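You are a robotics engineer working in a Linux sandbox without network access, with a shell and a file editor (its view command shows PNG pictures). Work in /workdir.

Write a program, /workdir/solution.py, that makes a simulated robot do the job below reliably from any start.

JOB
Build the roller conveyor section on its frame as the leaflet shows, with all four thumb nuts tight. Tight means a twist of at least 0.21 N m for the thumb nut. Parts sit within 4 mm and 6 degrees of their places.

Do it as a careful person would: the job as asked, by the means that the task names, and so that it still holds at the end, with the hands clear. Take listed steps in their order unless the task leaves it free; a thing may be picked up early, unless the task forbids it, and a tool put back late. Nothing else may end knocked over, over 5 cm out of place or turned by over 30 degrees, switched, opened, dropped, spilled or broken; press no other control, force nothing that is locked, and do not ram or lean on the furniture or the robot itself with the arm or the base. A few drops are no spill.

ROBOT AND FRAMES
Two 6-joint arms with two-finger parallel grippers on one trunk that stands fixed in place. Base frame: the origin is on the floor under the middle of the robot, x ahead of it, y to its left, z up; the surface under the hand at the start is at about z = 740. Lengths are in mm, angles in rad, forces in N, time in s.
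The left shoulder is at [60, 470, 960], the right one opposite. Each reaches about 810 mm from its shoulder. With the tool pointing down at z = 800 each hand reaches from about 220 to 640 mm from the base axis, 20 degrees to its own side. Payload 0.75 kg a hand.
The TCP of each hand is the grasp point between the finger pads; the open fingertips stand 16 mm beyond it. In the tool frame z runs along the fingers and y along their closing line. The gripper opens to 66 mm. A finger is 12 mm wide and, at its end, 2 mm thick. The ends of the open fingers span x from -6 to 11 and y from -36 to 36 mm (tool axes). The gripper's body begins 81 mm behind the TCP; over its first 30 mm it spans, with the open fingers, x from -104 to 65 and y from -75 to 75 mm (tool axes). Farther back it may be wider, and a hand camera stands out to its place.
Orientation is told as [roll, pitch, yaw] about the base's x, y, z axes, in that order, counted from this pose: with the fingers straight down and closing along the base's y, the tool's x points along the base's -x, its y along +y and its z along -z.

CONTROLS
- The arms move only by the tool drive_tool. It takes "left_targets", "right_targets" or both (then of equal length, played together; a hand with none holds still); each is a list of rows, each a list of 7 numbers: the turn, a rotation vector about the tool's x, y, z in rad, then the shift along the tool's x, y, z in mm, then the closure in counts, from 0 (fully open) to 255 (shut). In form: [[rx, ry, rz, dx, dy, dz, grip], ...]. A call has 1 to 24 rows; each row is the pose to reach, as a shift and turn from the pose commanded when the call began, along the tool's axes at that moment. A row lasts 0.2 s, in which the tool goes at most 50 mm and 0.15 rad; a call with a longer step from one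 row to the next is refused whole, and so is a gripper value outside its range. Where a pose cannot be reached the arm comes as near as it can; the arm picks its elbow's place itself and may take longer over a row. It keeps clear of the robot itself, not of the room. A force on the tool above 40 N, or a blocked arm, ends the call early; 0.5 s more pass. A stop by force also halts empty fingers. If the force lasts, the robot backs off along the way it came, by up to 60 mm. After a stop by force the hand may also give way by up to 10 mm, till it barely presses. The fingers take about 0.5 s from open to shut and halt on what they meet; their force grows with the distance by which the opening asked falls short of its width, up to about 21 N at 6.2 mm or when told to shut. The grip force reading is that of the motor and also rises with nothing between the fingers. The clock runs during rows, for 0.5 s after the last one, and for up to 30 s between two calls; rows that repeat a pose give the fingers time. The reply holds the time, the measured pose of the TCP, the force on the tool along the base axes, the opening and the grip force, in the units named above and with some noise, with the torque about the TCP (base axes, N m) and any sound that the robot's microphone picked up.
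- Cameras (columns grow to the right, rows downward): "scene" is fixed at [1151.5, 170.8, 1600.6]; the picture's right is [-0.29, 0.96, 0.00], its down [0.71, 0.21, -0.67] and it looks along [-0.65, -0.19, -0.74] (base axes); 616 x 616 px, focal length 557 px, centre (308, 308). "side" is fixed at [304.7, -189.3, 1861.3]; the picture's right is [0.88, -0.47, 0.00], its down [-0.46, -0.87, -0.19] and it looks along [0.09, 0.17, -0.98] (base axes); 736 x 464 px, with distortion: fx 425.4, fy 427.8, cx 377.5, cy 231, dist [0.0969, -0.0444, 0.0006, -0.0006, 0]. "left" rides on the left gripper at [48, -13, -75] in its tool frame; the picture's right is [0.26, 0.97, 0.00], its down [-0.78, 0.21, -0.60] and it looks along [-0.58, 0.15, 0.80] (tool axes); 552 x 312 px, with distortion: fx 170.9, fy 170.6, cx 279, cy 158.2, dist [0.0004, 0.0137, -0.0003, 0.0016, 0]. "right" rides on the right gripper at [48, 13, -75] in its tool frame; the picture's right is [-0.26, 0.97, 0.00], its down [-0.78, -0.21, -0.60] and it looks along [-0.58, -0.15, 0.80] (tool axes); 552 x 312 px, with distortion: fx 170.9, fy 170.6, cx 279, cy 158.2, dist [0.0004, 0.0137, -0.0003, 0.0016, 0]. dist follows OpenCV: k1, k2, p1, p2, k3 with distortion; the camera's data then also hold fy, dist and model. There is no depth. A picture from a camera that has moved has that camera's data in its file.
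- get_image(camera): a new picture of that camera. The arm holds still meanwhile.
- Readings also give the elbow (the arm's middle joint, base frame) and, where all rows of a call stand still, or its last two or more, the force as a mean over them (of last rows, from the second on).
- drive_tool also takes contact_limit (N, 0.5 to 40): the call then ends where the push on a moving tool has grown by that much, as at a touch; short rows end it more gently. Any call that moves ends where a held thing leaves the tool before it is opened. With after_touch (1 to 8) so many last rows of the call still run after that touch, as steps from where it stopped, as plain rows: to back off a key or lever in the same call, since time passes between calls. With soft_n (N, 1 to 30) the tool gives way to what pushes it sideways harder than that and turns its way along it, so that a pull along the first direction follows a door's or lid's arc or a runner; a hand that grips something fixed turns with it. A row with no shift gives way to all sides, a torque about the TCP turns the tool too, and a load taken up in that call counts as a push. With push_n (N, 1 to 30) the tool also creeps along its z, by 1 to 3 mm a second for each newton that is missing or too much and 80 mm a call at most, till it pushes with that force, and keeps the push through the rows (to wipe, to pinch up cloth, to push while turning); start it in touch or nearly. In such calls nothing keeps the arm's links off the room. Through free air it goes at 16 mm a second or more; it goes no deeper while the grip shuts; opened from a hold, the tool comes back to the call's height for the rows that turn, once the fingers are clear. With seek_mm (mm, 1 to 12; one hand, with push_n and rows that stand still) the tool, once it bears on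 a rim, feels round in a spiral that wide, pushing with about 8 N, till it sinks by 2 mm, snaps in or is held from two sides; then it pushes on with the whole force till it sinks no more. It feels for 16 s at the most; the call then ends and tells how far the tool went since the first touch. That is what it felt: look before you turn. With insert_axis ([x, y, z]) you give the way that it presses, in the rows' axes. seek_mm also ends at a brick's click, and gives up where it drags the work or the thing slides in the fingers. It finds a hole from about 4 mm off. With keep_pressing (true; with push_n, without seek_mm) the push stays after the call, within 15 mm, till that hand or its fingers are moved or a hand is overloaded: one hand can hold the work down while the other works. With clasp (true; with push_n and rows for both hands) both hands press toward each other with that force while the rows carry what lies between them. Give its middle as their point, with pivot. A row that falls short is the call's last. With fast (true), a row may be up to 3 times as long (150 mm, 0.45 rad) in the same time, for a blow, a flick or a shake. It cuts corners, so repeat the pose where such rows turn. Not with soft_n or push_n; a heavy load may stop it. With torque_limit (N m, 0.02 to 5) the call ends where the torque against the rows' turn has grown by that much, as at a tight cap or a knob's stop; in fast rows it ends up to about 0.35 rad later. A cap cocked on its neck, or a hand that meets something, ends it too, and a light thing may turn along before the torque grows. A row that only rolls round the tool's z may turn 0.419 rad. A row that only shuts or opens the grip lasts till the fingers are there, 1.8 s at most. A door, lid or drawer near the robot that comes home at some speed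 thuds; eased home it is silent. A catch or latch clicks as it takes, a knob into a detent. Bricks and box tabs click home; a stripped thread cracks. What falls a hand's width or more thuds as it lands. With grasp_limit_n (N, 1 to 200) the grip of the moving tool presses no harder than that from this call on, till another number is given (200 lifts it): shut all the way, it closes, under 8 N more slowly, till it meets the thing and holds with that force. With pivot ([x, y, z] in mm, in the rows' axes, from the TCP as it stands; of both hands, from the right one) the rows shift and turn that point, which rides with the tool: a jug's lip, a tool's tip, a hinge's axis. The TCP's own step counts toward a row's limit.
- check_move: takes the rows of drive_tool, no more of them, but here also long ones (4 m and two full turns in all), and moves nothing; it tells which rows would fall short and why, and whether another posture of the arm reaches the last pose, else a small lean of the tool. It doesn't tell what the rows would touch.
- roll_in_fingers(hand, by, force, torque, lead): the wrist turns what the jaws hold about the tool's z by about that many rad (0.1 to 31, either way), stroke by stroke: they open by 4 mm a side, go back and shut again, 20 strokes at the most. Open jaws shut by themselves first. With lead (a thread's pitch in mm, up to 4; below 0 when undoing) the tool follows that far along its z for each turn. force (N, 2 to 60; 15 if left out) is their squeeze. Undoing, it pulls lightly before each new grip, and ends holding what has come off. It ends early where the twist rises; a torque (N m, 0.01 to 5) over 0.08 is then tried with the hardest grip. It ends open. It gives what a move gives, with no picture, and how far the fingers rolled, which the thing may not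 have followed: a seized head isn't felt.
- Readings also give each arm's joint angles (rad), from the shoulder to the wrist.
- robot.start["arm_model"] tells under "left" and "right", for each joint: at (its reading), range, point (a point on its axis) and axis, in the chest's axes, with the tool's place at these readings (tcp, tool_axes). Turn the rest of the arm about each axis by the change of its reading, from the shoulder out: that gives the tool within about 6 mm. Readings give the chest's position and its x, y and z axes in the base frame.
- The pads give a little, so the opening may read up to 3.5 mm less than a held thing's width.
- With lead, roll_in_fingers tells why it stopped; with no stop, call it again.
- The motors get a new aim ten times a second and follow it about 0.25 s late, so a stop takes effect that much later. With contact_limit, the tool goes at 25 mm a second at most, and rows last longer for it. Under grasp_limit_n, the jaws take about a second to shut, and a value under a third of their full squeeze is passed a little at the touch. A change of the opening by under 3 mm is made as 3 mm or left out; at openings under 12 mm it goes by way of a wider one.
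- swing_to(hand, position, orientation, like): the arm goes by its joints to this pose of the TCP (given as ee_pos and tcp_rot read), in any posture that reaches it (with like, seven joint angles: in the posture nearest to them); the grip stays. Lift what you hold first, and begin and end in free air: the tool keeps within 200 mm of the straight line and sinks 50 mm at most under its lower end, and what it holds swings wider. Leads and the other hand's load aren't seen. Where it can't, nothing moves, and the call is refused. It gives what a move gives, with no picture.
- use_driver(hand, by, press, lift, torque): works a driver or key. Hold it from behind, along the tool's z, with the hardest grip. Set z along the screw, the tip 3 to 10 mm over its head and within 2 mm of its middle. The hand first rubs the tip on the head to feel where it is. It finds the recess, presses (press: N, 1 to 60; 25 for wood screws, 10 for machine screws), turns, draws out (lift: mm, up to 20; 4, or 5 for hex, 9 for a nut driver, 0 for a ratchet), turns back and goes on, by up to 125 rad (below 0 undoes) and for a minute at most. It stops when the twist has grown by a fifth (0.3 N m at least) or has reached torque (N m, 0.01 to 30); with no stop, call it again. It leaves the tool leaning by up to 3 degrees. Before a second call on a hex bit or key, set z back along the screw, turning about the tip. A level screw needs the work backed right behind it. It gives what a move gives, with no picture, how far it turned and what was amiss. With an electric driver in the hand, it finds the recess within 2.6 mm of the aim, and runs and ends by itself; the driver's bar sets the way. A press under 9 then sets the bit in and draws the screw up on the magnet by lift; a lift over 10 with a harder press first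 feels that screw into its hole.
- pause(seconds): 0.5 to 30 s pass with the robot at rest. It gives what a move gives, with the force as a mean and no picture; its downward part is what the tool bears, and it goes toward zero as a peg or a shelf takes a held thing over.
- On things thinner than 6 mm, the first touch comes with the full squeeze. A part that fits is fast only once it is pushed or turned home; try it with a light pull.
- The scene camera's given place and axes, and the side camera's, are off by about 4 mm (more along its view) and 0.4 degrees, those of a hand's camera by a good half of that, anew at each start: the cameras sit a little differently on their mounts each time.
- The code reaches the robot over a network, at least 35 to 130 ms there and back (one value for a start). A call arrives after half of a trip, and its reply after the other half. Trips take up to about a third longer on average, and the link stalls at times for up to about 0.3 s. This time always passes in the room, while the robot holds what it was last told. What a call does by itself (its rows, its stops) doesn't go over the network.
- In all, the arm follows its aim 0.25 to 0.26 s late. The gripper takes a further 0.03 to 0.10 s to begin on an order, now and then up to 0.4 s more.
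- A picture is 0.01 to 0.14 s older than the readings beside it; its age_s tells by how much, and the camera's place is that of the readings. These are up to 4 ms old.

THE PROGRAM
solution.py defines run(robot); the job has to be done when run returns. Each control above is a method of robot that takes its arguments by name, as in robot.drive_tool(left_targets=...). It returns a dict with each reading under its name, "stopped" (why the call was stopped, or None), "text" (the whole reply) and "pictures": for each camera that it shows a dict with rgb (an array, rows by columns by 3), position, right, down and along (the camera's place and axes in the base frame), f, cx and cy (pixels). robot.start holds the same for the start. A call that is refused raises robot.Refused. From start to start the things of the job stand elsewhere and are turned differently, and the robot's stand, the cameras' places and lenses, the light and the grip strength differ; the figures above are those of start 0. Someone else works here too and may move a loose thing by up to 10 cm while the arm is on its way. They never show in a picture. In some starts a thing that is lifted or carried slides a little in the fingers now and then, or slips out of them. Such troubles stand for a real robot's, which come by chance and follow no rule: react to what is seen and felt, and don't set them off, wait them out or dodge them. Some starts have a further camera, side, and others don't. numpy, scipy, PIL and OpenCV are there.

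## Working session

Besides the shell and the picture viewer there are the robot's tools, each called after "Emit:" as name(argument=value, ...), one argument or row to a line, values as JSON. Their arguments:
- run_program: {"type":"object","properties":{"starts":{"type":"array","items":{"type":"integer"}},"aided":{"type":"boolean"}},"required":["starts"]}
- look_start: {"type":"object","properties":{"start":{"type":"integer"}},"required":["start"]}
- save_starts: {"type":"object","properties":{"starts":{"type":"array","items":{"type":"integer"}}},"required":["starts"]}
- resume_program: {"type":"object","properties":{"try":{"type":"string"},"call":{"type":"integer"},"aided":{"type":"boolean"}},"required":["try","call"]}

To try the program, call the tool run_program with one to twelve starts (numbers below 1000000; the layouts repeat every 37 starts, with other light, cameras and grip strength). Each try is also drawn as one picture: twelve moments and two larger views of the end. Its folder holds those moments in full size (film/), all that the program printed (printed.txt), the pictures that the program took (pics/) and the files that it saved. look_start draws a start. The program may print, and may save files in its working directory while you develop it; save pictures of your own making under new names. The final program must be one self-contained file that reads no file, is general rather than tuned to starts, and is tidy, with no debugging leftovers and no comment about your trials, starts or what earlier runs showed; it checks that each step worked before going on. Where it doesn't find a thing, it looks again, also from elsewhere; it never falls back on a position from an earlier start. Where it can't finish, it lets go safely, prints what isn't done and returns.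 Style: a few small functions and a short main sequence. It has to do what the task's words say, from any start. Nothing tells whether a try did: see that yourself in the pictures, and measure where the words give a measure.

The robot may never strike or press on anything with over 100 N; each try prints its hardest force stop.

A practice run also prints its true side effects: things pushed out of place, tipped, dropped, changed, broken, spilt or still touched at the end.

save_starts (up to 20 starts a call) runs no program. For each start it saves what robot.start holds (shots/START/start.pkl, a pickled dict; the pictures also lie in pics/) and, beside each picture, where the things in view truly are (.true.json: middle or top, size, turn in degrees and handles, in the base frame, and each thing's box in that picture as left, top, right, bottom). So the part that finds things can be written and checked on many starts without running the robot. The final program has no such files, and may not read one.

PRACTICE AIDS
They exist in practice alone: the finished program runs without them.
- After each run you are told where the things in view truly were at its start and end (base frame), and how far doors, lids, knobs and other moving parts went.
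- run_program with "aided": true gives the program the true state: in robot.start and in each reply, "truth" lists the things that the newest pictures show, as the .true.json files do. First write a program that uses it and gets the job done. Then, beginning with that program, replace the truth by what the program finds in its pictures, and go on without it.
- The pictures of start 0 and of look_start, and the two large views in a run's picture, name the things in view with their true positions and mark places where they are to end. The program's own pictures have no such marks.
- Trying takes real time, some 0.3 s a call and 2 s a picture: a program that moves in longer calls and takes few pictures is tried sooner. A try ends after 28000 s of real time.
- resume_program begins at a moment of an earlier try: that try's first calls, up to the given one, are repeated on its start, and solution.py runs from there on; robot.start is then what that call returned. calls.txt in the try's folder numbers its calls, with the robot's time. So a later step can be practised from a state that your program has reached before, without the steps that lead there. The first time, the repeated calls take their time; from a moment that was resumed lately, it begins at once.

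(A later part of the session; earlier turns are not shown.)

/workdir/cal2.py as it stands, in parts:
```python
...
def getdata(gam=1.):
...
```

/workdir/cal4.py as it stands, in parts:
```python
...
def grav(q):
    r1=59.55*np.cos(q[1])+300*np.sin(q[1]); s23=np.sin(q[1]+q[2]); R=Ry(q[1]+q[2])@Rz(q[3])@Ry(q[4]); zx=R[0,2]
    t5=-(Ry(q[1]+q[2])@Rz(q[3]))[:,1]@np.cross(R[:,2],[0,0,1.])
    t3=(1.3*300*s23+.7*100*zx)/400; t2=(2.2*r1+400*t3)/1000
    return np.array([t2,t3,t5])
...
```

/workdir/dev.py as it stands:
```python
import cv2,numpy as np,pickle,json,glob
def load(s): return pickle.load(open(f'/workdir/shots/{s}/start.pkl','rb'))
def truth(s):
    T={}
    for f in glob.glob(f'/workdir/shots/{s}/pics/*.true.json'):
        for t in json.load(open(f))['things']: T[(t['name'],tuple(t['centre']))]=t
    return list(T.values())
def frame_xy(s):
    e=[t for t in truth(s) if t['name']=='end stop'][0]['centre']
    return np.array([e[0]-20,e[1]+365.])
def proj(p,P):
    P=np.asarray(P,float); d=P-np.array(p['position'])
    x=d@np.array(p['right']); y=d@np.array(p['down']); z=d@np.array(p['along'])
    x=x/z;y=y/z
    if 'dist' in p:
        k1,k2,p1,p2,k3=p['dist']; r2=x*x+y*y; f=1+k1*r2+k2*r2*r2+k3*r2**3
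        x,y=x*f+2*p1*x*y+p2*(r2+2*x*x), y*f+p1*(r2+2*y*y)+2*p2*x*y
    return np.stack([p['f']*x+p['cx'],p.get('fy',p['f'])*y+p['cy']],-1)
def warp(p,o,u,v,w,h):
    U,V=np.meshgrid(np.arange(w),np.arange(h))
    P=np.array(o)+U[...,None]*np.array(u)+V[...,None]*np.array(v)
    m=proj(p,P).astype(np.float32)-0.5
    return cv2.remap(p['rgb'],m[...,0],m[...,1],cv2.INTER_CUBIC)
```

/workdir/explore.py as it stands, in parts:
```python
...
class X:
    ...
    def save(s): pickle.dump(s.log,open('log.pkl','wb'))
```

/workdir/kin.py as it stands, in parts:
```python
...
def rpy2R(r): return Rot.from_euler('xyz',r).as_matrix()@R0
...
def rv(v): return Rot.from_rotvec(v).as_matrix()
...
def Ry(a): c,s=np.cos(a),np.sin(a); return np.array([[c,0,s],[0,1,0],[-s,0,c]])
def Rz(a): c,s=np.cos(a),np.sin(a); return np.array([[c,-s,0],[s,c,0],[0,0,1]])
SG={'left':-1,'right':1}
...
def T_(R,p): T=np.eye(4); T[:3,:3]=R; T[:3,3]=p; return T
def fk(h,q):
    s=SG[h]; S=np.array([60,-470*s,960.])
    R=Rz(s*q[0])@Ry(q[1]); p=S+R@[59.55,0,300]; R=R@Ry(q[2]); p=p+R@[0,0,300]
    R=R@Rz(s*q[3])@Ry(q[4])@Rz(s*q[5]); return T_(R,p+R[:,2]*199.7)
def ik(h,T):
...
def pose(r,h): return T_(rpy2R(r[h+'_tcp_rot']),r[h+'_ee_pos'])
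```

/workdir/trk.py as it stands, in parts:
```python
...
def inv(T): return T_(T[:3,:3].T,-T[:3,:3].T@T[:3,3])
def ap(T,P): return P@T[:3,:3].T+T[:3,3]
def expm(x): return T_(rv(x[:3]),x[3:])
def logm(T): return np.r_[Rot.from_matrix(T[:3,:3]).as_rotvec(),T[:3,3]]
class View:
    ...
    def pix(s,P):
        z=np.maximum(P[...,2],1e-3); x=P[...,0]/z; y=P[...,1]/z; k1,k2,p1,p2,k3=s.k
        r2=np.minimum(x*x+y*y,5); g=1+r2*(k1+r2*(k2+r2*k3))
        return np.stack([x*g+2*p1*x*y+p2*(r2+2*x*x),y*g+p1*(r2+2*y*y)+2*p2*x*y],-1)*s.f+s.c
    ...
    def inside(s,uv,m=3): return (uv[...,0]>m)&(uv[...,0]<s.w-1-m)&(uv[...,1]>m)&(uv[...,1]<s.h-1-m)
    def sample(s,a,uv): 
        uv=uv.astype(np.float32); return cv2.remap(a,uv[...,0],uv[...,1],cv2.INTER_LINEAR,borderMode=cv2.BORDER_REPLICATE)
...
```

View /workdir/v/a.png

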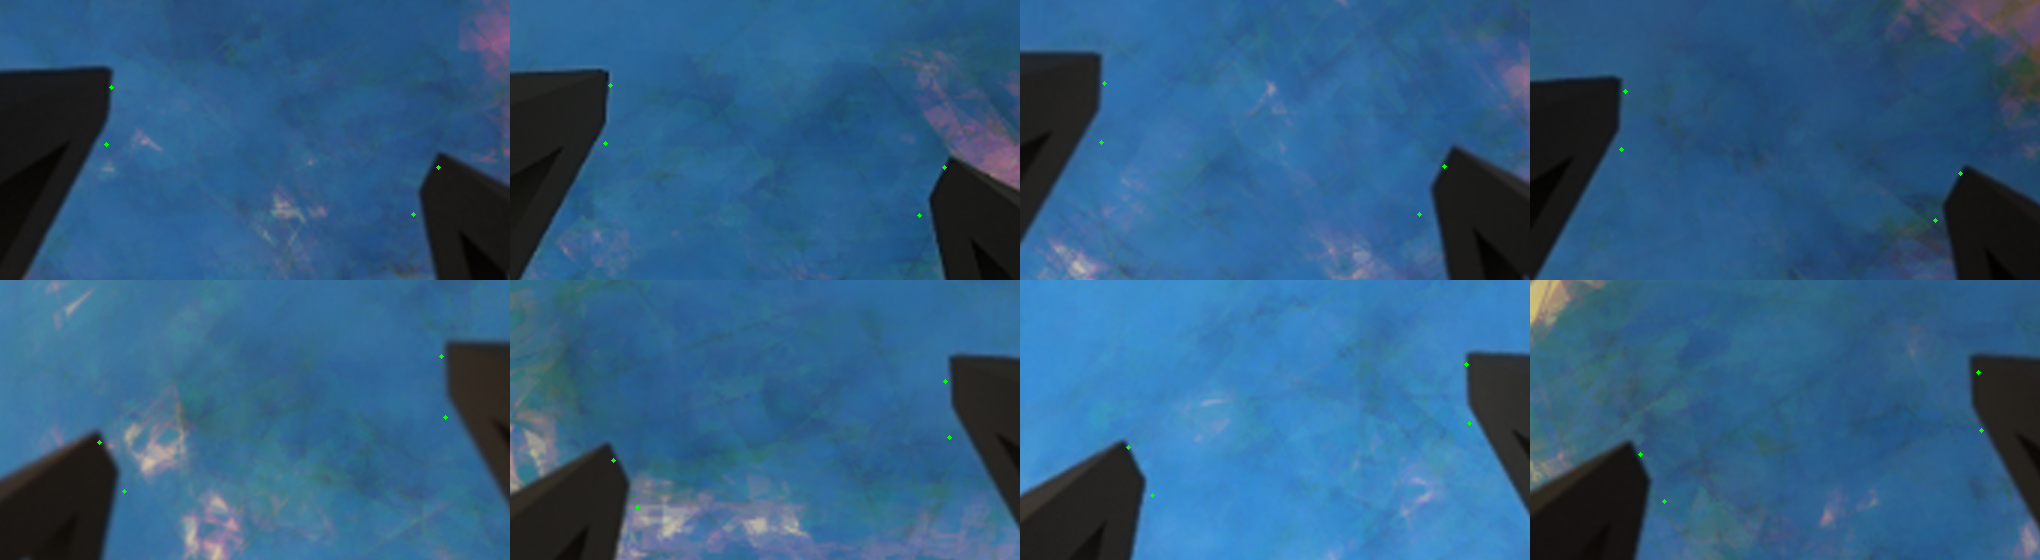

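```bash
cd /workdir; cat > cal5.py <<'E'
from trk import *
import pickle
from cal4 import grav
np.set_printoptions(precision=2,suppress=True,linewidth=200)
D=pickle.load(open('cal3.pkl','rb'))
names=['q1','q2','q3','q4','q5','q6','mrx','mry','mrz','mx','my','mz','g2','g3','g5','brx','bry','brz','bx','by','bz','l1','l2','l3','f1','f2','f3','f4','f5','f6','g4','g6']
def fkp(h,q,p,T,f):
    s=SG[h]; g=grav(q); q=q+p[:6]+p[24:30]*f; q[[1,2,4]]+=p[12:15]*g
    q[3]+=p[30]*np.sin(q[3])*s; q[5]+=p[31]*s*T[2,1]
    R=rv(p[15:18])@Rz(s*q[0])@Ry(q[1]); o=np.array([60,-470*s,960.])+p[18:21]+R@[59.55,0,300+p[21]]; R=R@Ry(q[2]); o=o+R@[0,0,300+p[22]]
    R=R@Rz(s*q[3])@Ry(q[4])@Rz(s*q[5]); return T_(R,o+R[:,2]*(199.7+p[23]))
def pred(x,p): return fkp(x['h'],x['qq'],p,x['Tr'],x['f'])@expm(p[6:12])@x['M']
def err(x,p): return logm(inv(x['T'])@inv(pred(x,p))@x['C']@x['T'])
for x in D:
    q=ik(x['h'],x['Tr']); x['qq']=x['q'] if q is None else q; x['f']=np.tanh((ik(x['h'],x['cmd'])-x['qq'])/.004)
    x['M']=inv(fk(x['h'],x['qq']))@x['Cr']
    x['L']=np.linalg.cholesky(np.linalg.inv(2*np.linalg.inv(x['H'])+np.diag([.0005**2]*3+[.15**2]*3))).T
sc=np.r_[.02,.02,.02,.05,.05,.05,[.004]*3,[2.5]*3,[.01]*3,[.005]*3,[5]*3,[3]*3,[.002]*6,.02,.02]
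base=list(range(12))
sets={'jm':base,'+g':base+[12,13,14],'+bt':base+[18,19,20],'+l':base+[21,22,23],'+g+l':base+[12,13,14,21,22,23],'+g+bt':base+[12,13,14,18,19,20],'+g+b':list(range(21)),'+g+b+l':list(range(24)),'+f':list(range(30)),'all':list(range(32))}
G={}
for s in [3,6,10,7]:
  for h in SG:
    d=[x for x in D if x['s']==s and x['h']==h]; p=np.zeros(32)
    for it in range(3):
        r=np.array([x['L']@err(x,p) for x in d]); J=np.array([[ (x['L']@err(x,p+np.eye(32)[k]*sc[k]*1e-3)-r[i])/1e-3 for k in range(32)] for i,x in enumerate(d)]).transpose(0,2,1)
        y=J@(p/sc)-r; w=np.ones(len(d))
        for k in range(5):
            A=(J*w[:,None,None]).reshape(-1,32); z=np.linalg.solve(A.T@A+np.eye(32),A.T@(y*w[:,None]).ravel()); w=1/np.sqrt(1+((J@z-y)**2).sum(1)/20)
        p=z*sc
    G[s,h]=(d,J,y,w,p); print(s,h[0],p*np.where(sc<1,57.3,1))
for name,ix in sets.items():
    out=[];ev=0
    for (s,h),(d,J,y,w,p) in G.items():
        E=[]
        A=(J[:,:,ix]*w[:,None,None]).reshape(-1,len(ix)); b=(y*w[:,None]).ravel(); H=A.T@A+np.eye(len(ix)); z=np.linalg.solve(H,A.T@b); ev+=((A@z-b)**2).sum()+z@z+np.linalg.slogdet(H)[1]
        for t in range(4):
            tr=np.arange(len(d))%4==t
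            A=(J[tr][:,:,ix]*w[tr,None,None]).reshape(-1,len(ix)); z=np.linalg.solve(A.T@A+np.eye(len(ix)),A.T@(y[tr]*w[tr,None]).ravel())
            for i in np.flatnonzero(~tr):
                x=d[i]; e=np.linalg.solve(x['L'],J[i][:,ix]@z-y[i]); tcp=ap(inv(x['C']@x['T']),x['Tr'][:3,3]); E.append([np.linalg.norm(e[:3])*57.3,np.linalg.norm(e[3:]+np.cross(e[:3],tcp))])
        out.append(np.r_[np.median(E,0),np.percentile(E,90,axis=0)])
    print(name,'ev %.0f'%ev,np.mean(out,0))
pickle.dump({k:(v[4],v[0][0]['M']) for k,v in G.items()},open('cal5.pkl','wb'))
E
time python3 cal5.py
```

```text
3 l [-0.63  0.08  0.09  1.99 -2.18  2.24  0.04  0.06 -0.01 -0.94 -0.97 -1.37 -0.08 -0.05  0.03 -0.05 -0.14  0.04 -7.59  1.73 -2.54 -0.14 -0.44 -1.97  0.01  0.01 -0.01 -0.01 -0.    0.01  0.02  0.06]
3 r [-0.62  0.14 -0.03  2.18  1.52  1.22  0.   -0.03  0.01 -2.86 -1.99  0.55  0.01 -0.11  0.15  0.21 -0.07 -0.04  4.49 -3.31 -0.16 -0.38  0.04  0.8  -0.   -0.01  0.   -0.    0.02 -0.01 -0.04 -0.11]
6 l [ 0.08 -0.14  0.34 -0.11  0.35 -2.17  0.17  0.27  0.01 -1.55  0.28  0.6   0.02 -0.02 -0.06  0.13 -0.17 -0.    3.08 -0.23 -1.84 -0.1   0.05  0.87  0.   -0.   -0.    0.01 -0.01  0.    0.11  0.16]
6 r [-0.39  0.4   0.01  1.38 -2.23 -1.79 -0.1   0.1  -0.01 -0.48 -0.99  0.34 -0.06 -0.32 -0.01  0.02 -0.26 -0.02 -7.61 -0.26 -1.3  -0.2  -0.79  0.49  0.01  0.02 -0.02 -0.01 -0.01 -0.    0.07 -0.03]
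10 l [-0.85 -0.23  0.21  3.04  0.03 -0.89  0.01 -0.01  0.01 -5.02  3.49  0.21  0.14 -0.18 -0.07 -0.16 -0.01  0.05 -0.11  2.81 -2.71 -0.29 -0.02  0.3   0.01  0.02  0.    0.01  0.01  0.01 -0.07  0.01]
10 r [-0.53 -0.48  0.39  2.05  0.18  0.63 -0.05 -0.09  0.   -0.42 -2.11 -0.43  0.15 -0.28 -0.01  0.09  0.12 -0.03  1.35 -2.14 -3.61 -0.48 -0.22 -0.62 -0.    0.04 -0.    0.03 -0.01 -0.    0.11 -0.04]
7 l [-0.65 -0.44  0.27  1.96  1.19 -1.68  0.05  0.33  0.01 -0.49  1.28  1.08  0.    0.15 -0.03 -0.1   0.28  0.04  5.63  2.05 -1.1   0.15  0.49  1.55 -0.    0.01  0.01  0.    0.01 -0.01  0.16  0.15]
7 r [ 0.26 -0.41 -0.03 -0.77  0.03  0.55  0.05  0.1   0.   -0.52 -1.14  0.32  0.03 -0.06  0.07 -0.04  0.37  0.02 -1.59  0.94 -1.37 -0.23  0.07  0.46 -0.   -0.03 -0.   -0.01  0.01 -0.    0.   -0.  ]
jm ev 6079 [0.19 1.1  0.45 2.39]
+g ev 4816 [0.16 1.01 0.36 2.34]
+bt ev 1724 [0.1  0.49 0.23 1.33]
+l ev 3385 [0.12 0.89 0.28 1.99]
+g+l ev 3278 [0.12 0.89 0.28 2.02]
+g+bt ev 1796 [0.1  0.5  0.22 1.33]
+g+b ev 1525 [0.07 0.42 0.2  1.22]
+g+b+l ev 1582 [0.07 0.44 0.19 1.21]
+f ev 1768 [0.08 0.47 0.2  1.27]
all ev 1833 [0.08 0.48 0.21 1.26]
real	0m4.828s
user	0m4.713s
sys	0m0.055s
```

```bash
cd /workdir; cat > solution.py <<'E'
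import sys
sys.path.insert(0,'/workdir')
from explore import *
from trk import *
def run(robot):
    c=X(robot); c.quiet=True
    c('swing_to',hand='right',position=[300,-480,1020],orientation=[0,0,0])
    h='left'; rec=[]
    def goq(qs,grip=0,tag=''):
        nonlocal cmd
        rows=[[*logm(inv(cmd)@fk(h,q)),grip] for q in qs]; r=c('drive_tool',left_targets=rows); cmd=fk(h,qs[-1]); rec.append((tag,r['clock'],qs[-1],ik(h,pose(r,h)),r['left_wrist_force']))
    def wait(t,q,tag=''):
        r=c('pause',seconds=t); rec.append((tag,r['clock'],q,ik(h,pose(r,h)),r['left_wrist_force']))
    for p in([430,70,900],[380,300,880]):
        cmd=T_(rpy2R([0,0,-.5]),p); q0=ik(h,cmd)
        c('swing_to',hand=h,position=p,orientation=[0,0,-.5]); wait(.5,q0,'swing')
        for t in(1,2,4,8): wait(t,q0,'wait')
        for d in [.004]*5+[-.004]*10+[.004]*5:
            q0=q0+d*np.array([1,1,1,2,2,2]); goq([q0],tag='step')
        for amp in(.03,.015):
          for sg in(1,-1):
            goq([q0+sg*.04],tag='away'); 
            goq([q0+amp*(1-i/10)*(-1)**i*np.array([1,1,1,2,2,2]) for i in range(11)],tag='dither'); wait(2,q0,'wait')
        for sg in(1,-1):
            goq([q0+sg*.04],tag='away'); goq([q0],tag='back'); wait(2,q0,'wait')
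    pickle.dump(rec,open('rec.pkl','wb'))
    for g in(60,120,180,255):
        r=c('drive_tool',left_targets=[[0,0,0,0,0,0,g]]*3); print(g,r['left_gripper_width'],r['left_gripper_force']); c('get_image',camera='left')
    c.save()
E
```

```text
(no output)
```

Emit:
run_program(
  starts=[3],
)

```text
start 3: the program crashed; ended at 39 s after 29 calls; force stops 0; side effects: none; picture: runs/008_start3/film.png
truly, at the start (base frame, mm): steel roller middle [343.0, 345.0, 761.0], turned 0.0 degrees; steel roller middle [451.0, 345.0, 761.0], turned 180.0 degrees; steel roller middle [499.0, 345.0, 761.0], turned 0.0 degrees; brake roller middle [395.0, 345.0, 761.0], turned 0.0 degrees; steel roller middle [603.0, 345.0, 761.0], turned 0.0 degrees; brake roller middle [551.0, 345.0, 761.0], turned 0.0 degrees; end stop middle [520.0, -315.0, 789.0], turned -90.0 degrees; guide bar middle [459.0, -168.0, 748.0], turned -1.0 degrees; guide bar middle [584.0, -268.0, 748.0], turned 0.0 degrees; thumb nut middle [349.0, -114.0, 748.0], turned -140.0 degrees; thumb nut middle [327.0, 179.0, 748.0], turned -138.0 degrees; thumb nut middle [347.0, 64.0, 748.0], turned 86.0 degrees; thumb nut middle [298.0, -25.0, 748.0], turned -43.0 degrees; conveyor frame middle [500.0, 50.0, 777.0], turned -90.0 degrees
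truly, at the end (base frame, mm): steel roller middle [343.0, 345.0, 761.0], turned 0.0 degrees; steel roller middle [451.0, 345.0, 761.0], turned 180.0 degrees; steel roller middle [499.0, 345.0, 761.0], turned 0.0 degrees; brake roller middle [395.0, 345.0, 761.0], turned 0.0 degrees; steel roller middle [603.0, 345.0, 761.0], turned 0.0 degrees; brake roller middle [551.0, 345.0, 761.0], turned 0.0 degrees; end stop middle [520.0, -315.0, 789.0], turned -90.0 degrees; guide bar middle [459.0, -168.0, 748.0], turned -1.0 degrees; guide bar middle [584.0, -268.0, 748.0], turned 0.0 degrees; thumb nut middle [349.0, -114.0, 748.0], turned -140.0 degrees; thumb nut middle [327.0, 179.0, 748.0], turned -138.0 degrees; thumb nut middle [347.0, 64.0, 748.0], turned 86.0 degrees; thumb nut middle [298.0, -25.0, 748.0], turned -43.0 degrees; conveyor frame middle [500.0, 50.0, 777.0], turned -90.0 degrees; conveyor leaflet middle [776.0, -3.0, 873.0], turned -90.0 degrees
drive_tool REFUSED row 2 steps farther than a row can; nothing moved
Traceback (most recent call last):
  File "solution.py", line 23, in run
    goq([q0+amp*(1-i/10)*(-1)**i*np.array([1,1,1,2,2,2]) for i in range(11)],tag='dither'); wait(2,q0,'wait')
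    ~~~^^^^^^^^^^^^^^^^^^^^^^^^^^^^^^^^^^^^^^^^^^^^^^^^^^^^^^^^^^^^^^^^^^^^^^^^^^^^^^^^^^^
  File "solution.py", line 11, in goq
    rows=[[*logm(inv(cmd)@fk(h,q)),grip] for q in qs]; r=c('drive_tool',left_targets=rows); cmd=fk(h,qs[-1]); rec.append((tag,r['clock'],qs[-1],ik(h,pose(r,h)),r['left_wrist_force']))
                                                                                                                              ~^^^^^^^^^
TypeError: 'NoneType' object is not subscriptable
```

```bash
cd /workdir; python3 - <<'E'
import pickle,numpy as np,glob
np.set_printoptions(precision=1,suppress=True,linewidth=200)
rec=pickle.load(open(sorted(glob.glob('runs/*/rec.pkl'))[-1],'rb')); n=len(rec)//2
for a,b in zip(rec[:n],rec[n:]): print('%-6s %5.1f'%a[:2],(a[2]-rec[0][2])[0].round(3),(a[3]-a[2])*1000,'|',(b[3]-b[2])*1000)
D=pickle.load(open('cal3.pkl','rb'))
from kin import *
for s in (3,6,10,7):
  for h in SG:
    e=np.array([x['q']-ik(h,x['cmd']) for x in D if x['s']==s and x['h']==h])*1000
    print(s,h,np.percentile(e,10,axis=0),np.percentile(e,90,axis=0))
E
```

```text
Traceback (most recent call last):
  File "<stdin>", line 3, in <module>
IndexError: list index out of range
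```

Emit:
run_program(
  starts=[3],
)

```text
start 3: the program ran to its end; ended at 149 s after 97 calls; force stops 0; side effects: none; picture: runs/009_start3/film.png
truly, at the start (base frame, mm): steel roller middle [343.0, 345.0, 761.0], turned 0.0 degrees; steel roller middle [451.0, 345.0, 761.0], turned 180.0 degrees; steel roller middle [499.0, 345.0, 761.0], turned 0.0 degrees; brake roller middle [395.0, 345.0, 761.0], turned 0.0 degrees; steel roller middle [603.0, 345.0, 761.0], turned 0.0 degrees; brake roller middle [551.0, 345.0, 761.0], turned 0.0 degrees; end stop middle [520.0, -315.0, 789.0], turned -90.0 degrees; guide bar middle [459.0, -168.0, 748.0], turned -1.0 degrees; guide bar middle [584.0, -268.0, 748.0], turned 0.0 degrees; thumb nut middle [349.0, -114.0, 748.0], turned -140.0 degrees; thumb nut middle [327.0, 179.0, 748.0], turned -138.0 degrees; thumb nut middle [347.0, 64.0, 748.0], turned 86.0 degrees; thumb nut middle [298.0, -25.0, 748.0], turned -43.0 degrees; conveyor frame middle [500.0, 50.0, 777.0], turned -90.0 degrees
truly, at the end (base frame, mm): steel roller middle [343.0, 345.0, 761.0], turned 0.0 degrees; steel roller middle [451.0, 345.0, 761.0], turned 180.0 degrees; steel roller middle [499.0, 345.0, 761.0], turned 0.0 degrees; brake roller middle [395.0, 345.0, 761.0], turned 0.0 degrees; steel roller middle [603.0, 345.0, 761.0], turned 0.0 degrees; brake roller middle [551.0, 345.0, 761.0], turned 0.0 degrees; end stop middle [520.0, -315.0, 789.0], turned -90.0 degrees; guide bar middle [459.0, -168.0, 748.0], turned -1.0 degrees; guide bar middle [584.0, -268.0, 748.0], turned 0.0 degrees; thumb nut middle [349.0, -114.0, 748.0], turned -140.0 degrees; thumb nut middle [327.0, 179.0, 748.0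], turned -138.0 degrees; thumb nut middle [347.0, 64.0, 748.0], turned 86.0 degrees; thumb nut middle [298.0, -25.0, 748.0], turned -43.0 degrees; conveyor frame middle [500.0, 50.0, 777.0], turned -90.0 degrees
60 50.0 0.0
120 35.0 0.1
180 19.0 0.0
255 0.0 19.0
```

```bash
cd /workdir; python3 - <<'E'
import pickle,numpy as np,glob
np.set_printoptions(precision=1,suppress=True,linewidth=200)
rec=pickle.load(open(sorted(glob.glob('runs/*/rec.pkl'))[-1],'rb')); n=len(rec)//2
for a,b in zip(rec[:n],rec[n:]): print('%-6s %5.1f'%a[:2],(a[2]-rec[0][2])[0].round(3),(a[3]-a[2])*1000,'|',(b[3]-b[2])*1000)
D=pickle.load(open('cal3.pkl','rb'))
from kin import *
for s in (3,6,10,7):
  for h in SG:
    e=np.array([x['q']-ik(h,x['cmd']) for x in D if x['s']==s and x['h']==h])*1000
    print(s,h,np.percentile(e,10,axis=0),np.percentile(e,90,axis=0))
E
```

```text
swing    4.5 0.0 [-3.1  8.3 12.6 -1.7  1.9  5. ] | [ 3.7 32.3 -0.1 -2.8  2.8  3.2]
wait     6.1 0.0 [-2.6  8.9 10.7 -2.1  2.2  5.6] | [ 3.4 31.5  1.  -2.8  2.5  3. ]
wait     8.7 0.0 [-2.2  7.9 12.5 -3.  -1.4  6.2] | [ 2.9 30.5  2.2 -2.8  2.4  3.5]
wait    13.3 0.0 [-1.8 10.   9.  -0.8  0.3  4.2] | [ 2.2 29.7  2.5 -2.8  2.8  2.8]
wait    21.9 0.0 [-1.  11.7  9.3 -2.7 -1.   5.3] | [ 1.5 26.1  4.4 -2.8  0.4  2. ]
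step    22.8 0.004 [-4.2  8.6  4.  -1.7 -4.3 -3.1] | [-2.6 22.4  0.6 -3.4 -3.9 -3.1]
step    23.6 0.008 [-2.6 11.4  0.8 -2.9  1.1  0.5] | [-3.6 18.5 -2.   1.2 -1.7 -2.8]
step    24.4 0.012 [-3.4  9.4 -1.4 -4.2 -1.4 -5.1] | [-0.3 14.2 -1.4 -5.7 -5.1  4.9]
step    25.4 0.016 [-3.   7.3  1.7 -3.6 -3.4 -0.9] | [-3.4 10.  -1.9 -4.7 -4.6 -2.8]
step    26.2 0.02 [-4.8  8.4  2.7 -1.5 -0.8 -8. ] | [-1.1  5.  -2.1 -5.2 -0.8 -0.2]
step    27.0 0.016 [-0.1 14.3  6.3  1.   7.8  1.2] | [ 1.7 10.2  1.8  1.8  3.2 -2. ]
step    27.8 0.012 [ 1.9 18.5 10.   5.   2.4 -1.3] | [ 1.7 13.7  6.1  4.1  3.8 -1.1]
step    28.6 0.008 [ 4.  22.5 12.5  0.6  4.7  6.2] | [ 3.1 18.6  6.7 -0.6 10.5  3.9]
step    29.4 0.004 [ 4.2 26.7 15.6 -1.7  2.1  2.9] | [ 3.4 21.9 10.1  3.   4.   3.4]
step    30.2 0.0 [ 1.5 29.9 13.6  4.5  0.4  4.6] | [ 1.5 26.6 11.1  5.6  4.4  1.5]
step    31.1 -0.004 [ 2.4 36.2  4.1  2.2  9.3  3. ] | [ 4.4 30.2 11.1  1.3  6.5  6.1]
step    31.9 -0.008 [ 2.  39.   8.7  2.   0.3  1.1] | [ 3.  31.4 15.   2.1  2.3  3.8]
step    32.7 -0.012 [ 2.  44.   6.8  3.   7.9  5.2] | [ 2.8 33.8 13.3  2.   4.2  3.3]
step    33.5 -0.016 [ 1.3 46.5  9.2  4.3  4.   1.8] | [ 3.  33.6 11.4  3.6  5.8  3.2]
step    34.6 -0.02 [ 2.9 46.6  9.8 -1.2  2.1  3. ] | [ 2.7 32.8 12.4  3.1  6.9  3. ]
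step    35.4 -0.016 [-2.1 40.1  6.6 -4.4 -5.4  0.2] | [-1.2 26.9 10.1 -3.7 -4.5  3.5]
step    36.2 -0.012 [-4.  35.9  2.9 -2.   0.1 -7.9] | [-1.3 23.4  4.6 -5.3 -0.   3.4]
step    37.0 -0.008 [-4.6 32.5 -3.   0.7  0.9 -6.3] | [-2.3 18.9  2.4 -2.6 -7.8 -0.7]
step    37.8 -0.004 [-1.  27.9  0.9 -6.1 -4.   2.1] | [-1.6 15.3 -0.4 -2.8 -1.1  0.4]
step    38.6 0.0 [-3.  26.1 -6.1 -4.2  5.6 -5.6] | [-2.2 10.9 -0.2 -2.6  0.2 -1.8]
away    39.4 0.025 [-4.6  5.6 -2.1 -3.1 -4.4 -2.1] | [-0.8 -2.   4.  -1.4 -6.4  1.5]
dither  42.2 0.0 [-0.1 32.7 11.1 -0.5 -1.4  0.7] | [ 1.3 25.5  5.8 -3.   1.6 -1. ]
wait    44.8 0.0 [-0.5 31.4 12.8  0.1 -6.2  0.2] | [ 0.9 24.7  4.8 -2.9  1.4 -1.5]
away    45.6 -0.025 [ 2.6 48.9 12.6  3.   7.8  6.9] | [ 4.8 33.4 13.1  3.2  5.7  4.2]
dither  48.6 0.0 [-0.8 22.   3.6 -1.3  2.3 -1.7] | [ 1.2  9.5  3.9 -2.6 -1.4  1.6]
wait    51.2 0.0 [-0.7 22.3  3.  -1.3  2.5 -1.6] | [ 1.1  9.1  5.7 -2.6 -2.8  1.5]
away    52.0 0.025 [-2.8  8.4 -5.5 -4.7 -1.2 -7.1] | [-2.3  1.6 -0.8 -1.7 -3.1 -1.8]
dither  54.9 0.0 [-0.1 34.6  9.9 -0.7 -2.2 -3.3] | [ 0.2 26.9  6.7  1.9  3.4  0.2]
wait    57.5 0.0 [ 0.1 35.4  6.2 -0.7  0.8 -3. ] | [ 0.1 25.9  6.5  1.9  2.6  0. ]
away    58.3 -0.025 [ 2.7 44.8 19.1  3.8  0.9  5. ] | [ 4.5 30.9 15.3  0.7  4.1 10.3]
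dither  61.1 0.0 [-1.3 17.7  4.   0.1  0.4 -0.4] | [-0.6  6.4  0.4  2.3  0.3 -2.9]
wait    63.7 0.0 [-1.3 17.2  5.9  0.1 -1.  -0.4] | [-0.9  6.2  1.9  2.3 -1.  -3.1]
away    64.6 0.025 [-2.1  6.2  5.2 -5.4 -6.2 -4.5] | [-4.4 -1.1 -4.3 -5.3  2.2  0.2]
back    65.4 0.0 [ 4.6 35.8 14.5  1.8  4.   5.9] | [ 2.6 25.7 17.   5.4  2.4 -1.4]
wait    68.0 0.0 [ 4.2 35.6  8.9  0.7  3.8  4.8] | [ 0.6 25.  10.9  5.4  4.2 -3.3]
away    68.8 -0.025 [ 4.3 52.6  8.   1.1  9.2  6.9] | [ 2.2 34.2 12.7  3.1  6.3  4.6]
back    69.9 0.0 [-1.8 23.5  2.1 -3.5 -1.3 -2.5] | [-4.5  9.3 -2.2 -2.4 -5.1 -6.1]
wait    72.5 0.0 [-2.  23.6  0.2 -2.   2.1 -3.8] | [-2.3  8.7  1.4 -2.5 -5.1 -5.9]
3 left [-3.5  4.9 -2.9 -3.6 -2.8 -8. ] [ 3.4 41.3 13.3  2.6  5.7  3.3]
3 right [-4.3  3.5 -2.1 -3.  -7.7 -7.2] [ 4.  45.2 20.1  3.   6.2  5.1]
6 left [-3.3  3.5 -3.9 -4.9 -3.6 -6.8] [ 3.8 42.9 15.7  4.5  7.6  5.5]
6 right [-2.4  4.3 -0.7 -3.9 -8.3 -6. ] [ 2.8 45.8 16.7  4.8  5.6  5.1]
10 left [-3.8  2.6 -2.6 -4.  -3.  -3.6] [ 3.  41.3 12.9  2.   5.3  5.3]
10 right [-4.3  4.9 -4.  -4.9 -5.3 -7.5] [ 4.  46.2 17.8  3.7  6.9  6.3]
7 left [-3.2  4.4 -4.  -6.  -6.4 -5.8] [ 4.  41.8 17.6  3.2  6.   5.2]
7 right [-2.6  5.5 -5.2 -3.  -5.3 -5.8] [ 4.2 48.6 14.2  4.7  9.   3.5]
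```

```bash
cd /workdir; cat > ortho.py <<'E'
from cal2 import *
data=getdata(); D=pickle.load(open('cal3.pkl','rb'))
def ortho(s,z,x0,x1,y0,y1,k):
    F=frame_xy(s); X,Y=np.meshgrid(np.arange(x1,x0,-1/k),np.arange(y1,y0,-1/k),indexing='ij'); P=np.dstack([X+F[0],Y+F[1],X*0+z]); acc=[];W=[]
    for d,e in zip(data,D):
        if d['s']!=s: continue
        v=d['v']; Q=ap(inv(e['C']),P); uv=v.pix(Q); ok=v.inside(uv)&(Q[...,2]>30)&(v.sample(v.mask.astype(np.float32),uv)<.1)
        acc.append(v.sample(v.img,uv)); dv=e['C'][:3,3]-P; r=np.linalg.norm(dv,axis=2); W.append(ok*((dv[...,2]/r)**3/r*200)**6+1e-30)
    W=np.array(W); im=((np.array(acc)*W[...,None]).sum(0)/W.sum(0)[...,None]).astype(np.uint8)[:,:,::-1].copy()
    for y in range(y0,y1,20): u=int((y1-y)*k); cv2.line(im,(u,0),(u,10),(255,255,255)); y%40==0 and cv2.putText(im,str(y),(u-14,24),0,.4,(255,255,255))
    for x in range(x0,x1,20): u=int((x1-x)*k); cv2.line(im,(0,u),(10,u),(255,255,255)); cv2.putText(im,str(x),(12,u+4),0,.4,(255,255,255))
    return im
cv2.imwrite('v/a.png',ortho(7,741,-280,180,-560,420,2))
E
python3 ortho.py; python3 - <<'E'
from dev import *
# table corners from the side cameras
for s in (1,3,5,7,9,10,13,19):
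    st=load(s); p=st['pictures']['side']; fx,fy=frame_xy(s)
    im=warp(p,[fx+700,fy+1200,740],[0,-4,0],[-4,0,0],550,280).astype(int); b=(im[...,2]-im[...,0]>50)
    xs=700-4*np.flatnonzero(b.sum(1)>40); ys=1200-4*np.flatnonzero(b.sum(0)>20); print(s,xs.min(),xs.max(),ys.min(),ys.max())
E
```

```text
1 -248 496 -700 696
3 -244 504 -700 700
5 -244 504 -704 700
7 -244 504 -700 696
9 -256 492 -700 700
10 -252 492 -692 700
13 -252 492 -692 704
19 -256 484 -696 696bash:  1885 Killed                     python3 ortho.py
```

View /workdir/v/a.png

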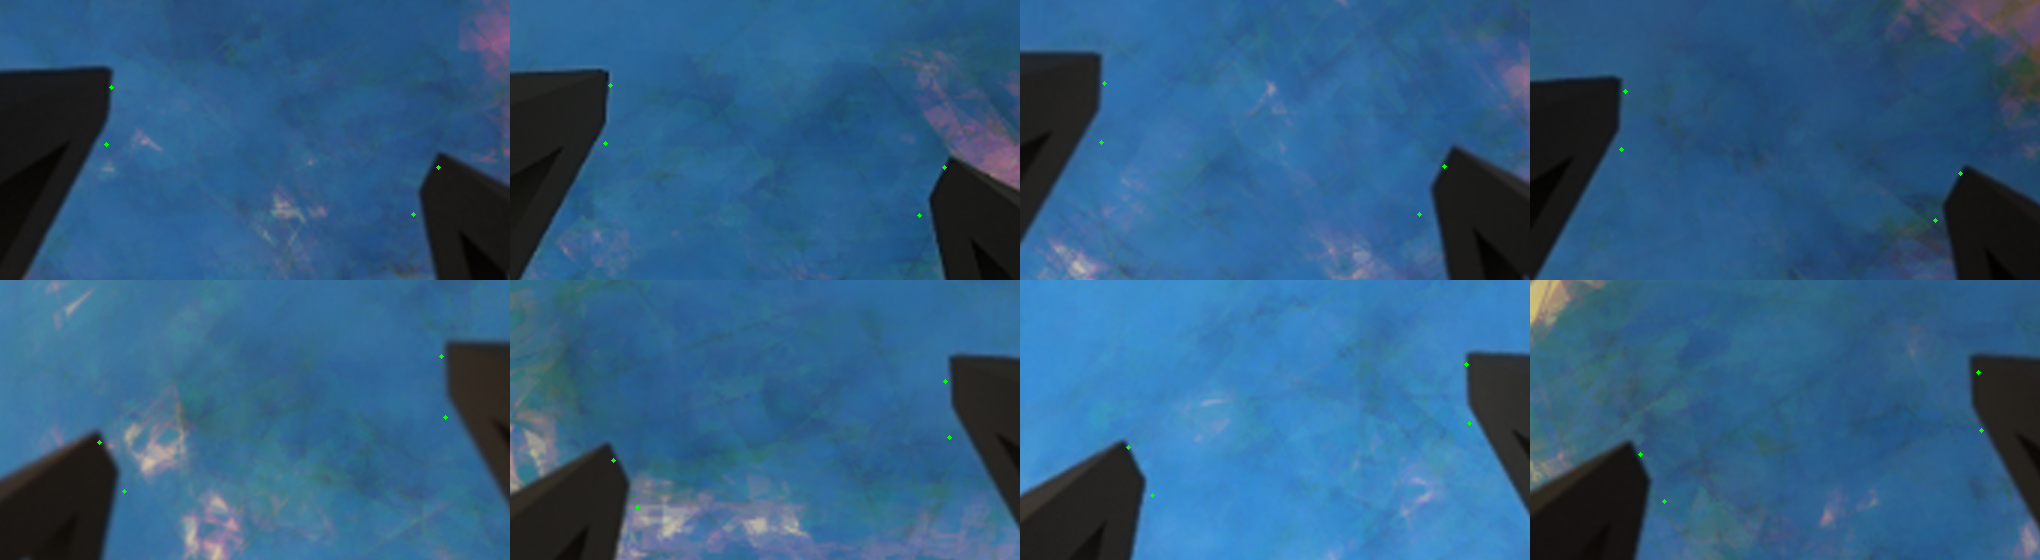

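```bash
cd /workdir; python3 - <<'E'
s=open('ortho.py').read()
s=s.replace("acc=[];W=[]","acc=0;W=0").replace("acc.append(v.sample(v.img,uv)); ","").replace("W.append(ok*((dv[...,2]/r)**3/r*200)**6+1e-30)","w=ok*((dv[...,2]/r)**3/r*200)**6+1e-30; W=W+w; acc=acc+w[...,None]*v.sample(v.img,uv)").replace("W=np.array(W); im=((np.array(acc)*W[...,None]).sum(0)/W.sum(0)[...,None])","im=(acc/W[...,None])")
open('ortho.py','w').write(s)
E
python3 ortho.py; cd runs/004_start3/pics;  python3 - <<'E'
import cv2,numpy as np
def c(f,x0,y0,w,h,k): return cv2.resize(cv2.imread(f)[y0:y0+h,x0:x0+w],None,fx=k,fy=k,interpolation=cv2.INTER_CUBIC)
a=np.hstack([c('017_left.png',140,10,120,100,5),c('017_left.png',390,90,120,100,5),c('043_right.png',340,0,120,100,5)])
b=np.hstack([c('043_right.png',310,180,120,100,5),c('014_left.png',430,20,120,100,5),c('034_right.png',0,20,120,100,5)])
cv2.imwrite('/workdir/v/b.png',(255*(np.vstack([a,b])/255)**.75).astype(np.uint8))
E
```

```text
(no output)
```

View /workdir/v/a.png

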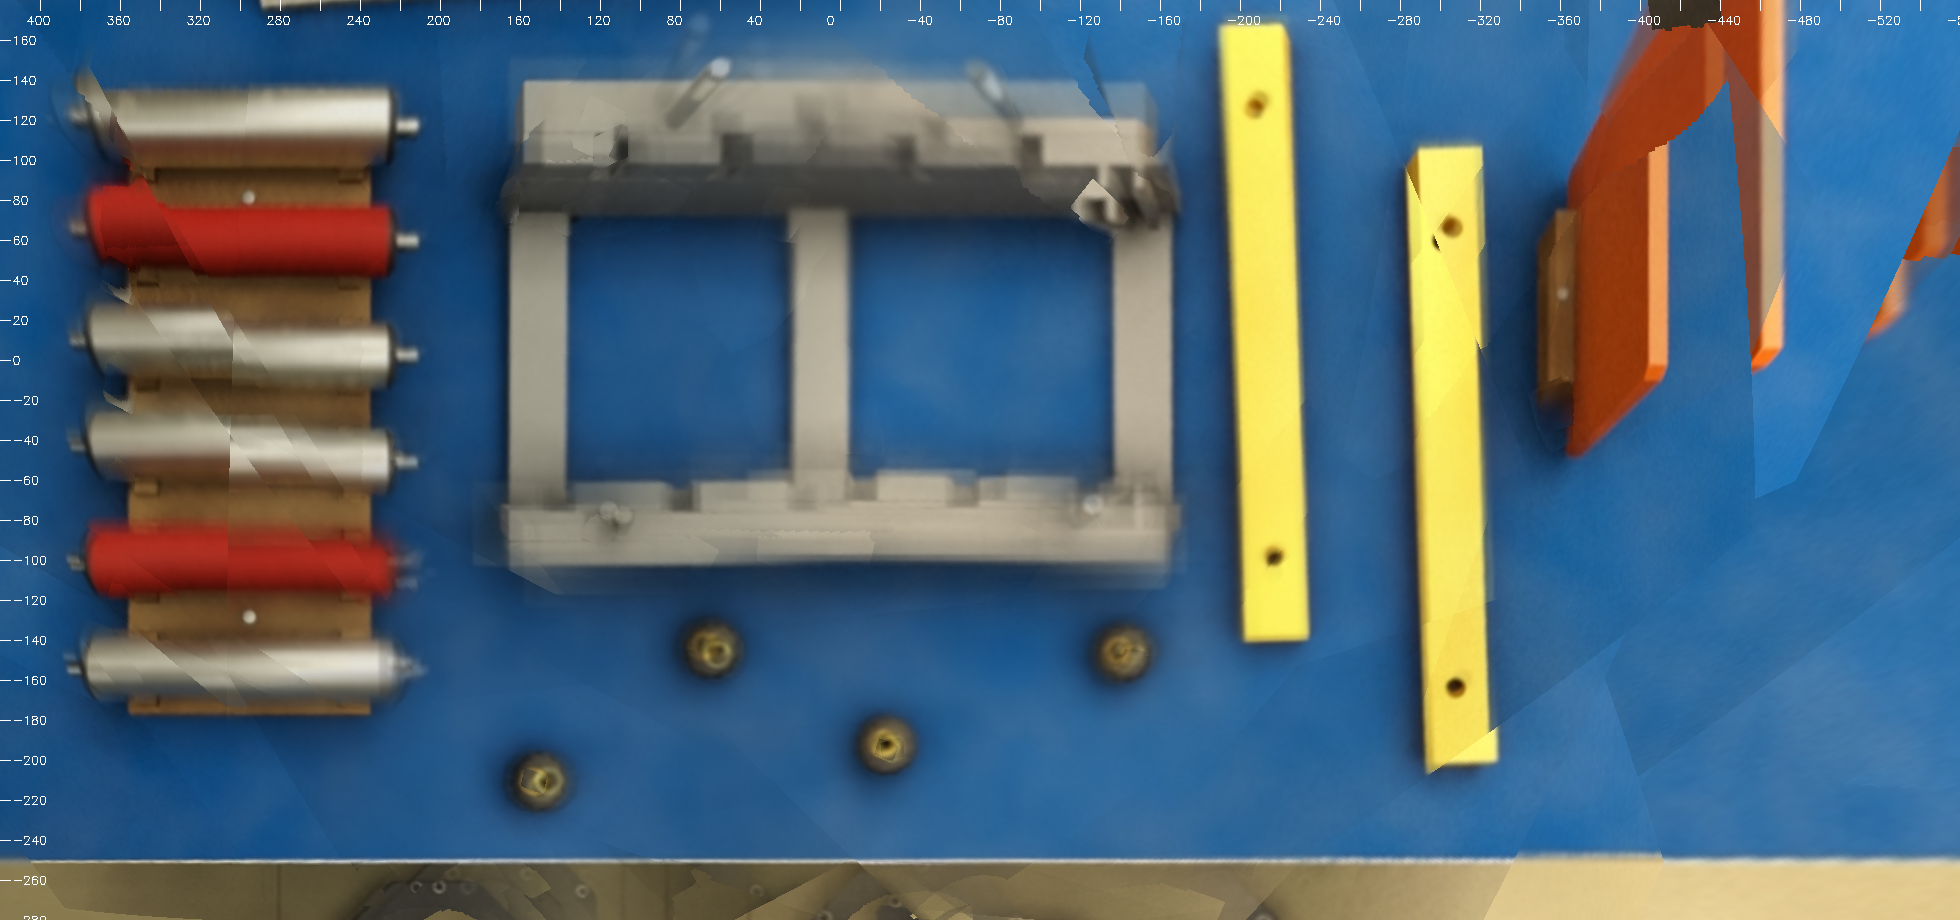

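View /workdir/v/b.png

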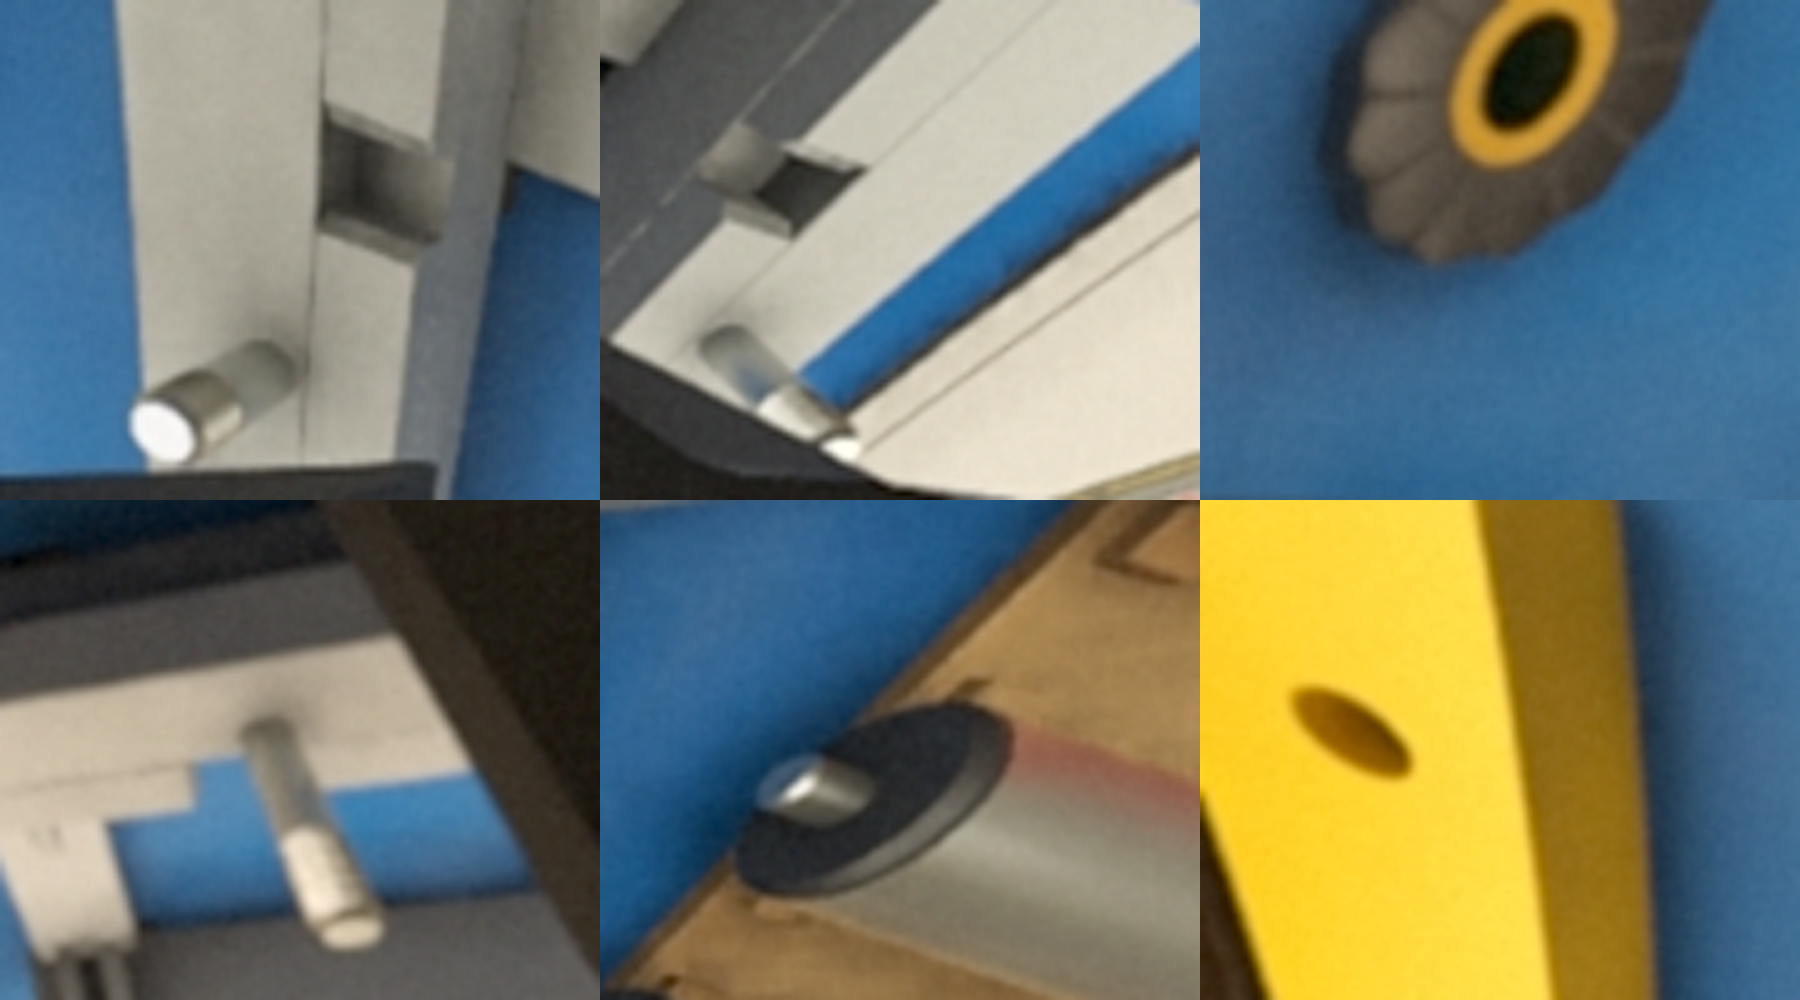

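```bash
cd /workdir; cat > fing.py <<'E'
from trk import *
import pickle
from cal5 import fkp
E
python3 - <<'E' 2>&1 | tail -5
from trk import *
import pickle
P=pickle.load(open('cal5.pkl','rb')); ims=[]
for s,h,y in [(6,'left',33),(6,'left',-33),(7,'right',-33),(7,'right',33)]:
    med,sd,M,v=pickle.load(open(f'v/fing_{s}_{h}.pkl','rb')); p,M0=P[s,h]; M=expm(p[6:12])@M0
    k=7; Z,X=np.meshgrid(np.arange(-75,25,1/k),np.arange(-40,40,1/k),indexing='ij'); Q=np.dstack([X,X*0+y,Z])
    im=v.sample(med,v.pix(ap(inv(M),Q)))[:,:,::-1]; im=(255*(im/255)**.5).astype(np.uint8).copy()
    for x in range(-40,40,10): cv2.line(im,((x+40)*k,0),((x+40)*k,700),(0,255,0) if x else (0,0,255))
    for z in range(-70,25,10): cv2.line(im,(0,(z+75)*k),(560,(z+75)*k),(0,255,0) if z else (0,0,255))
    ims.append(im)
cv2.imwrite('v/a.png',np.hstack(ims[:3]))
from dev import *
best=[]
for s in range(40):
    st=load(s); p=st['pictures']['scene']
    for h in SG:
        d=np.array(st[h+'_ee_pos'])-p['position']; r=np.linalg.norm(d); uv=proj(p,st[h+'_ee_pos'])
        if 30<uv[0]<586 and 40<uv[1]<600: best.append((abs(d[0])/r*p['f']/r*abs(d[0])/r,s,h))
best.sort(reverse=True); print(best[:4]); ims=[]
for _,s,h in best[:3]:
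    st=load(s); p=st['pictures']['scene']; e=np.array(st[h+'_ee_pos']); k=3
    im=warp(p,e+[0,-100,120],[0,1/k,0],[0,0,-1/k],200*k,160*k)[:,:,::-1]; im=(255*(im/255)**.5).astype(np.uint8).copy()
    for x in range(0,200,20): cv2.line(im,(x*k,0),(x*k,160*k),(0,255,0))
    for x in range(0,160,20): cv2.line(im,(0,x*k),(200*k,x*k),(0,255,0))
    ims.append(im)
cv2.imwrite('v/b.png',np.hstack(ims))
E
```

```text
[(np.float64(0.43521082933482896), 12, 'left'), (np.float64(0.3774560023248102), 37, 'left'), (np.float64(0.37055395009712744), 0, 'left'), (np.float64(0.3681924254405352), 12, 'right')]
```

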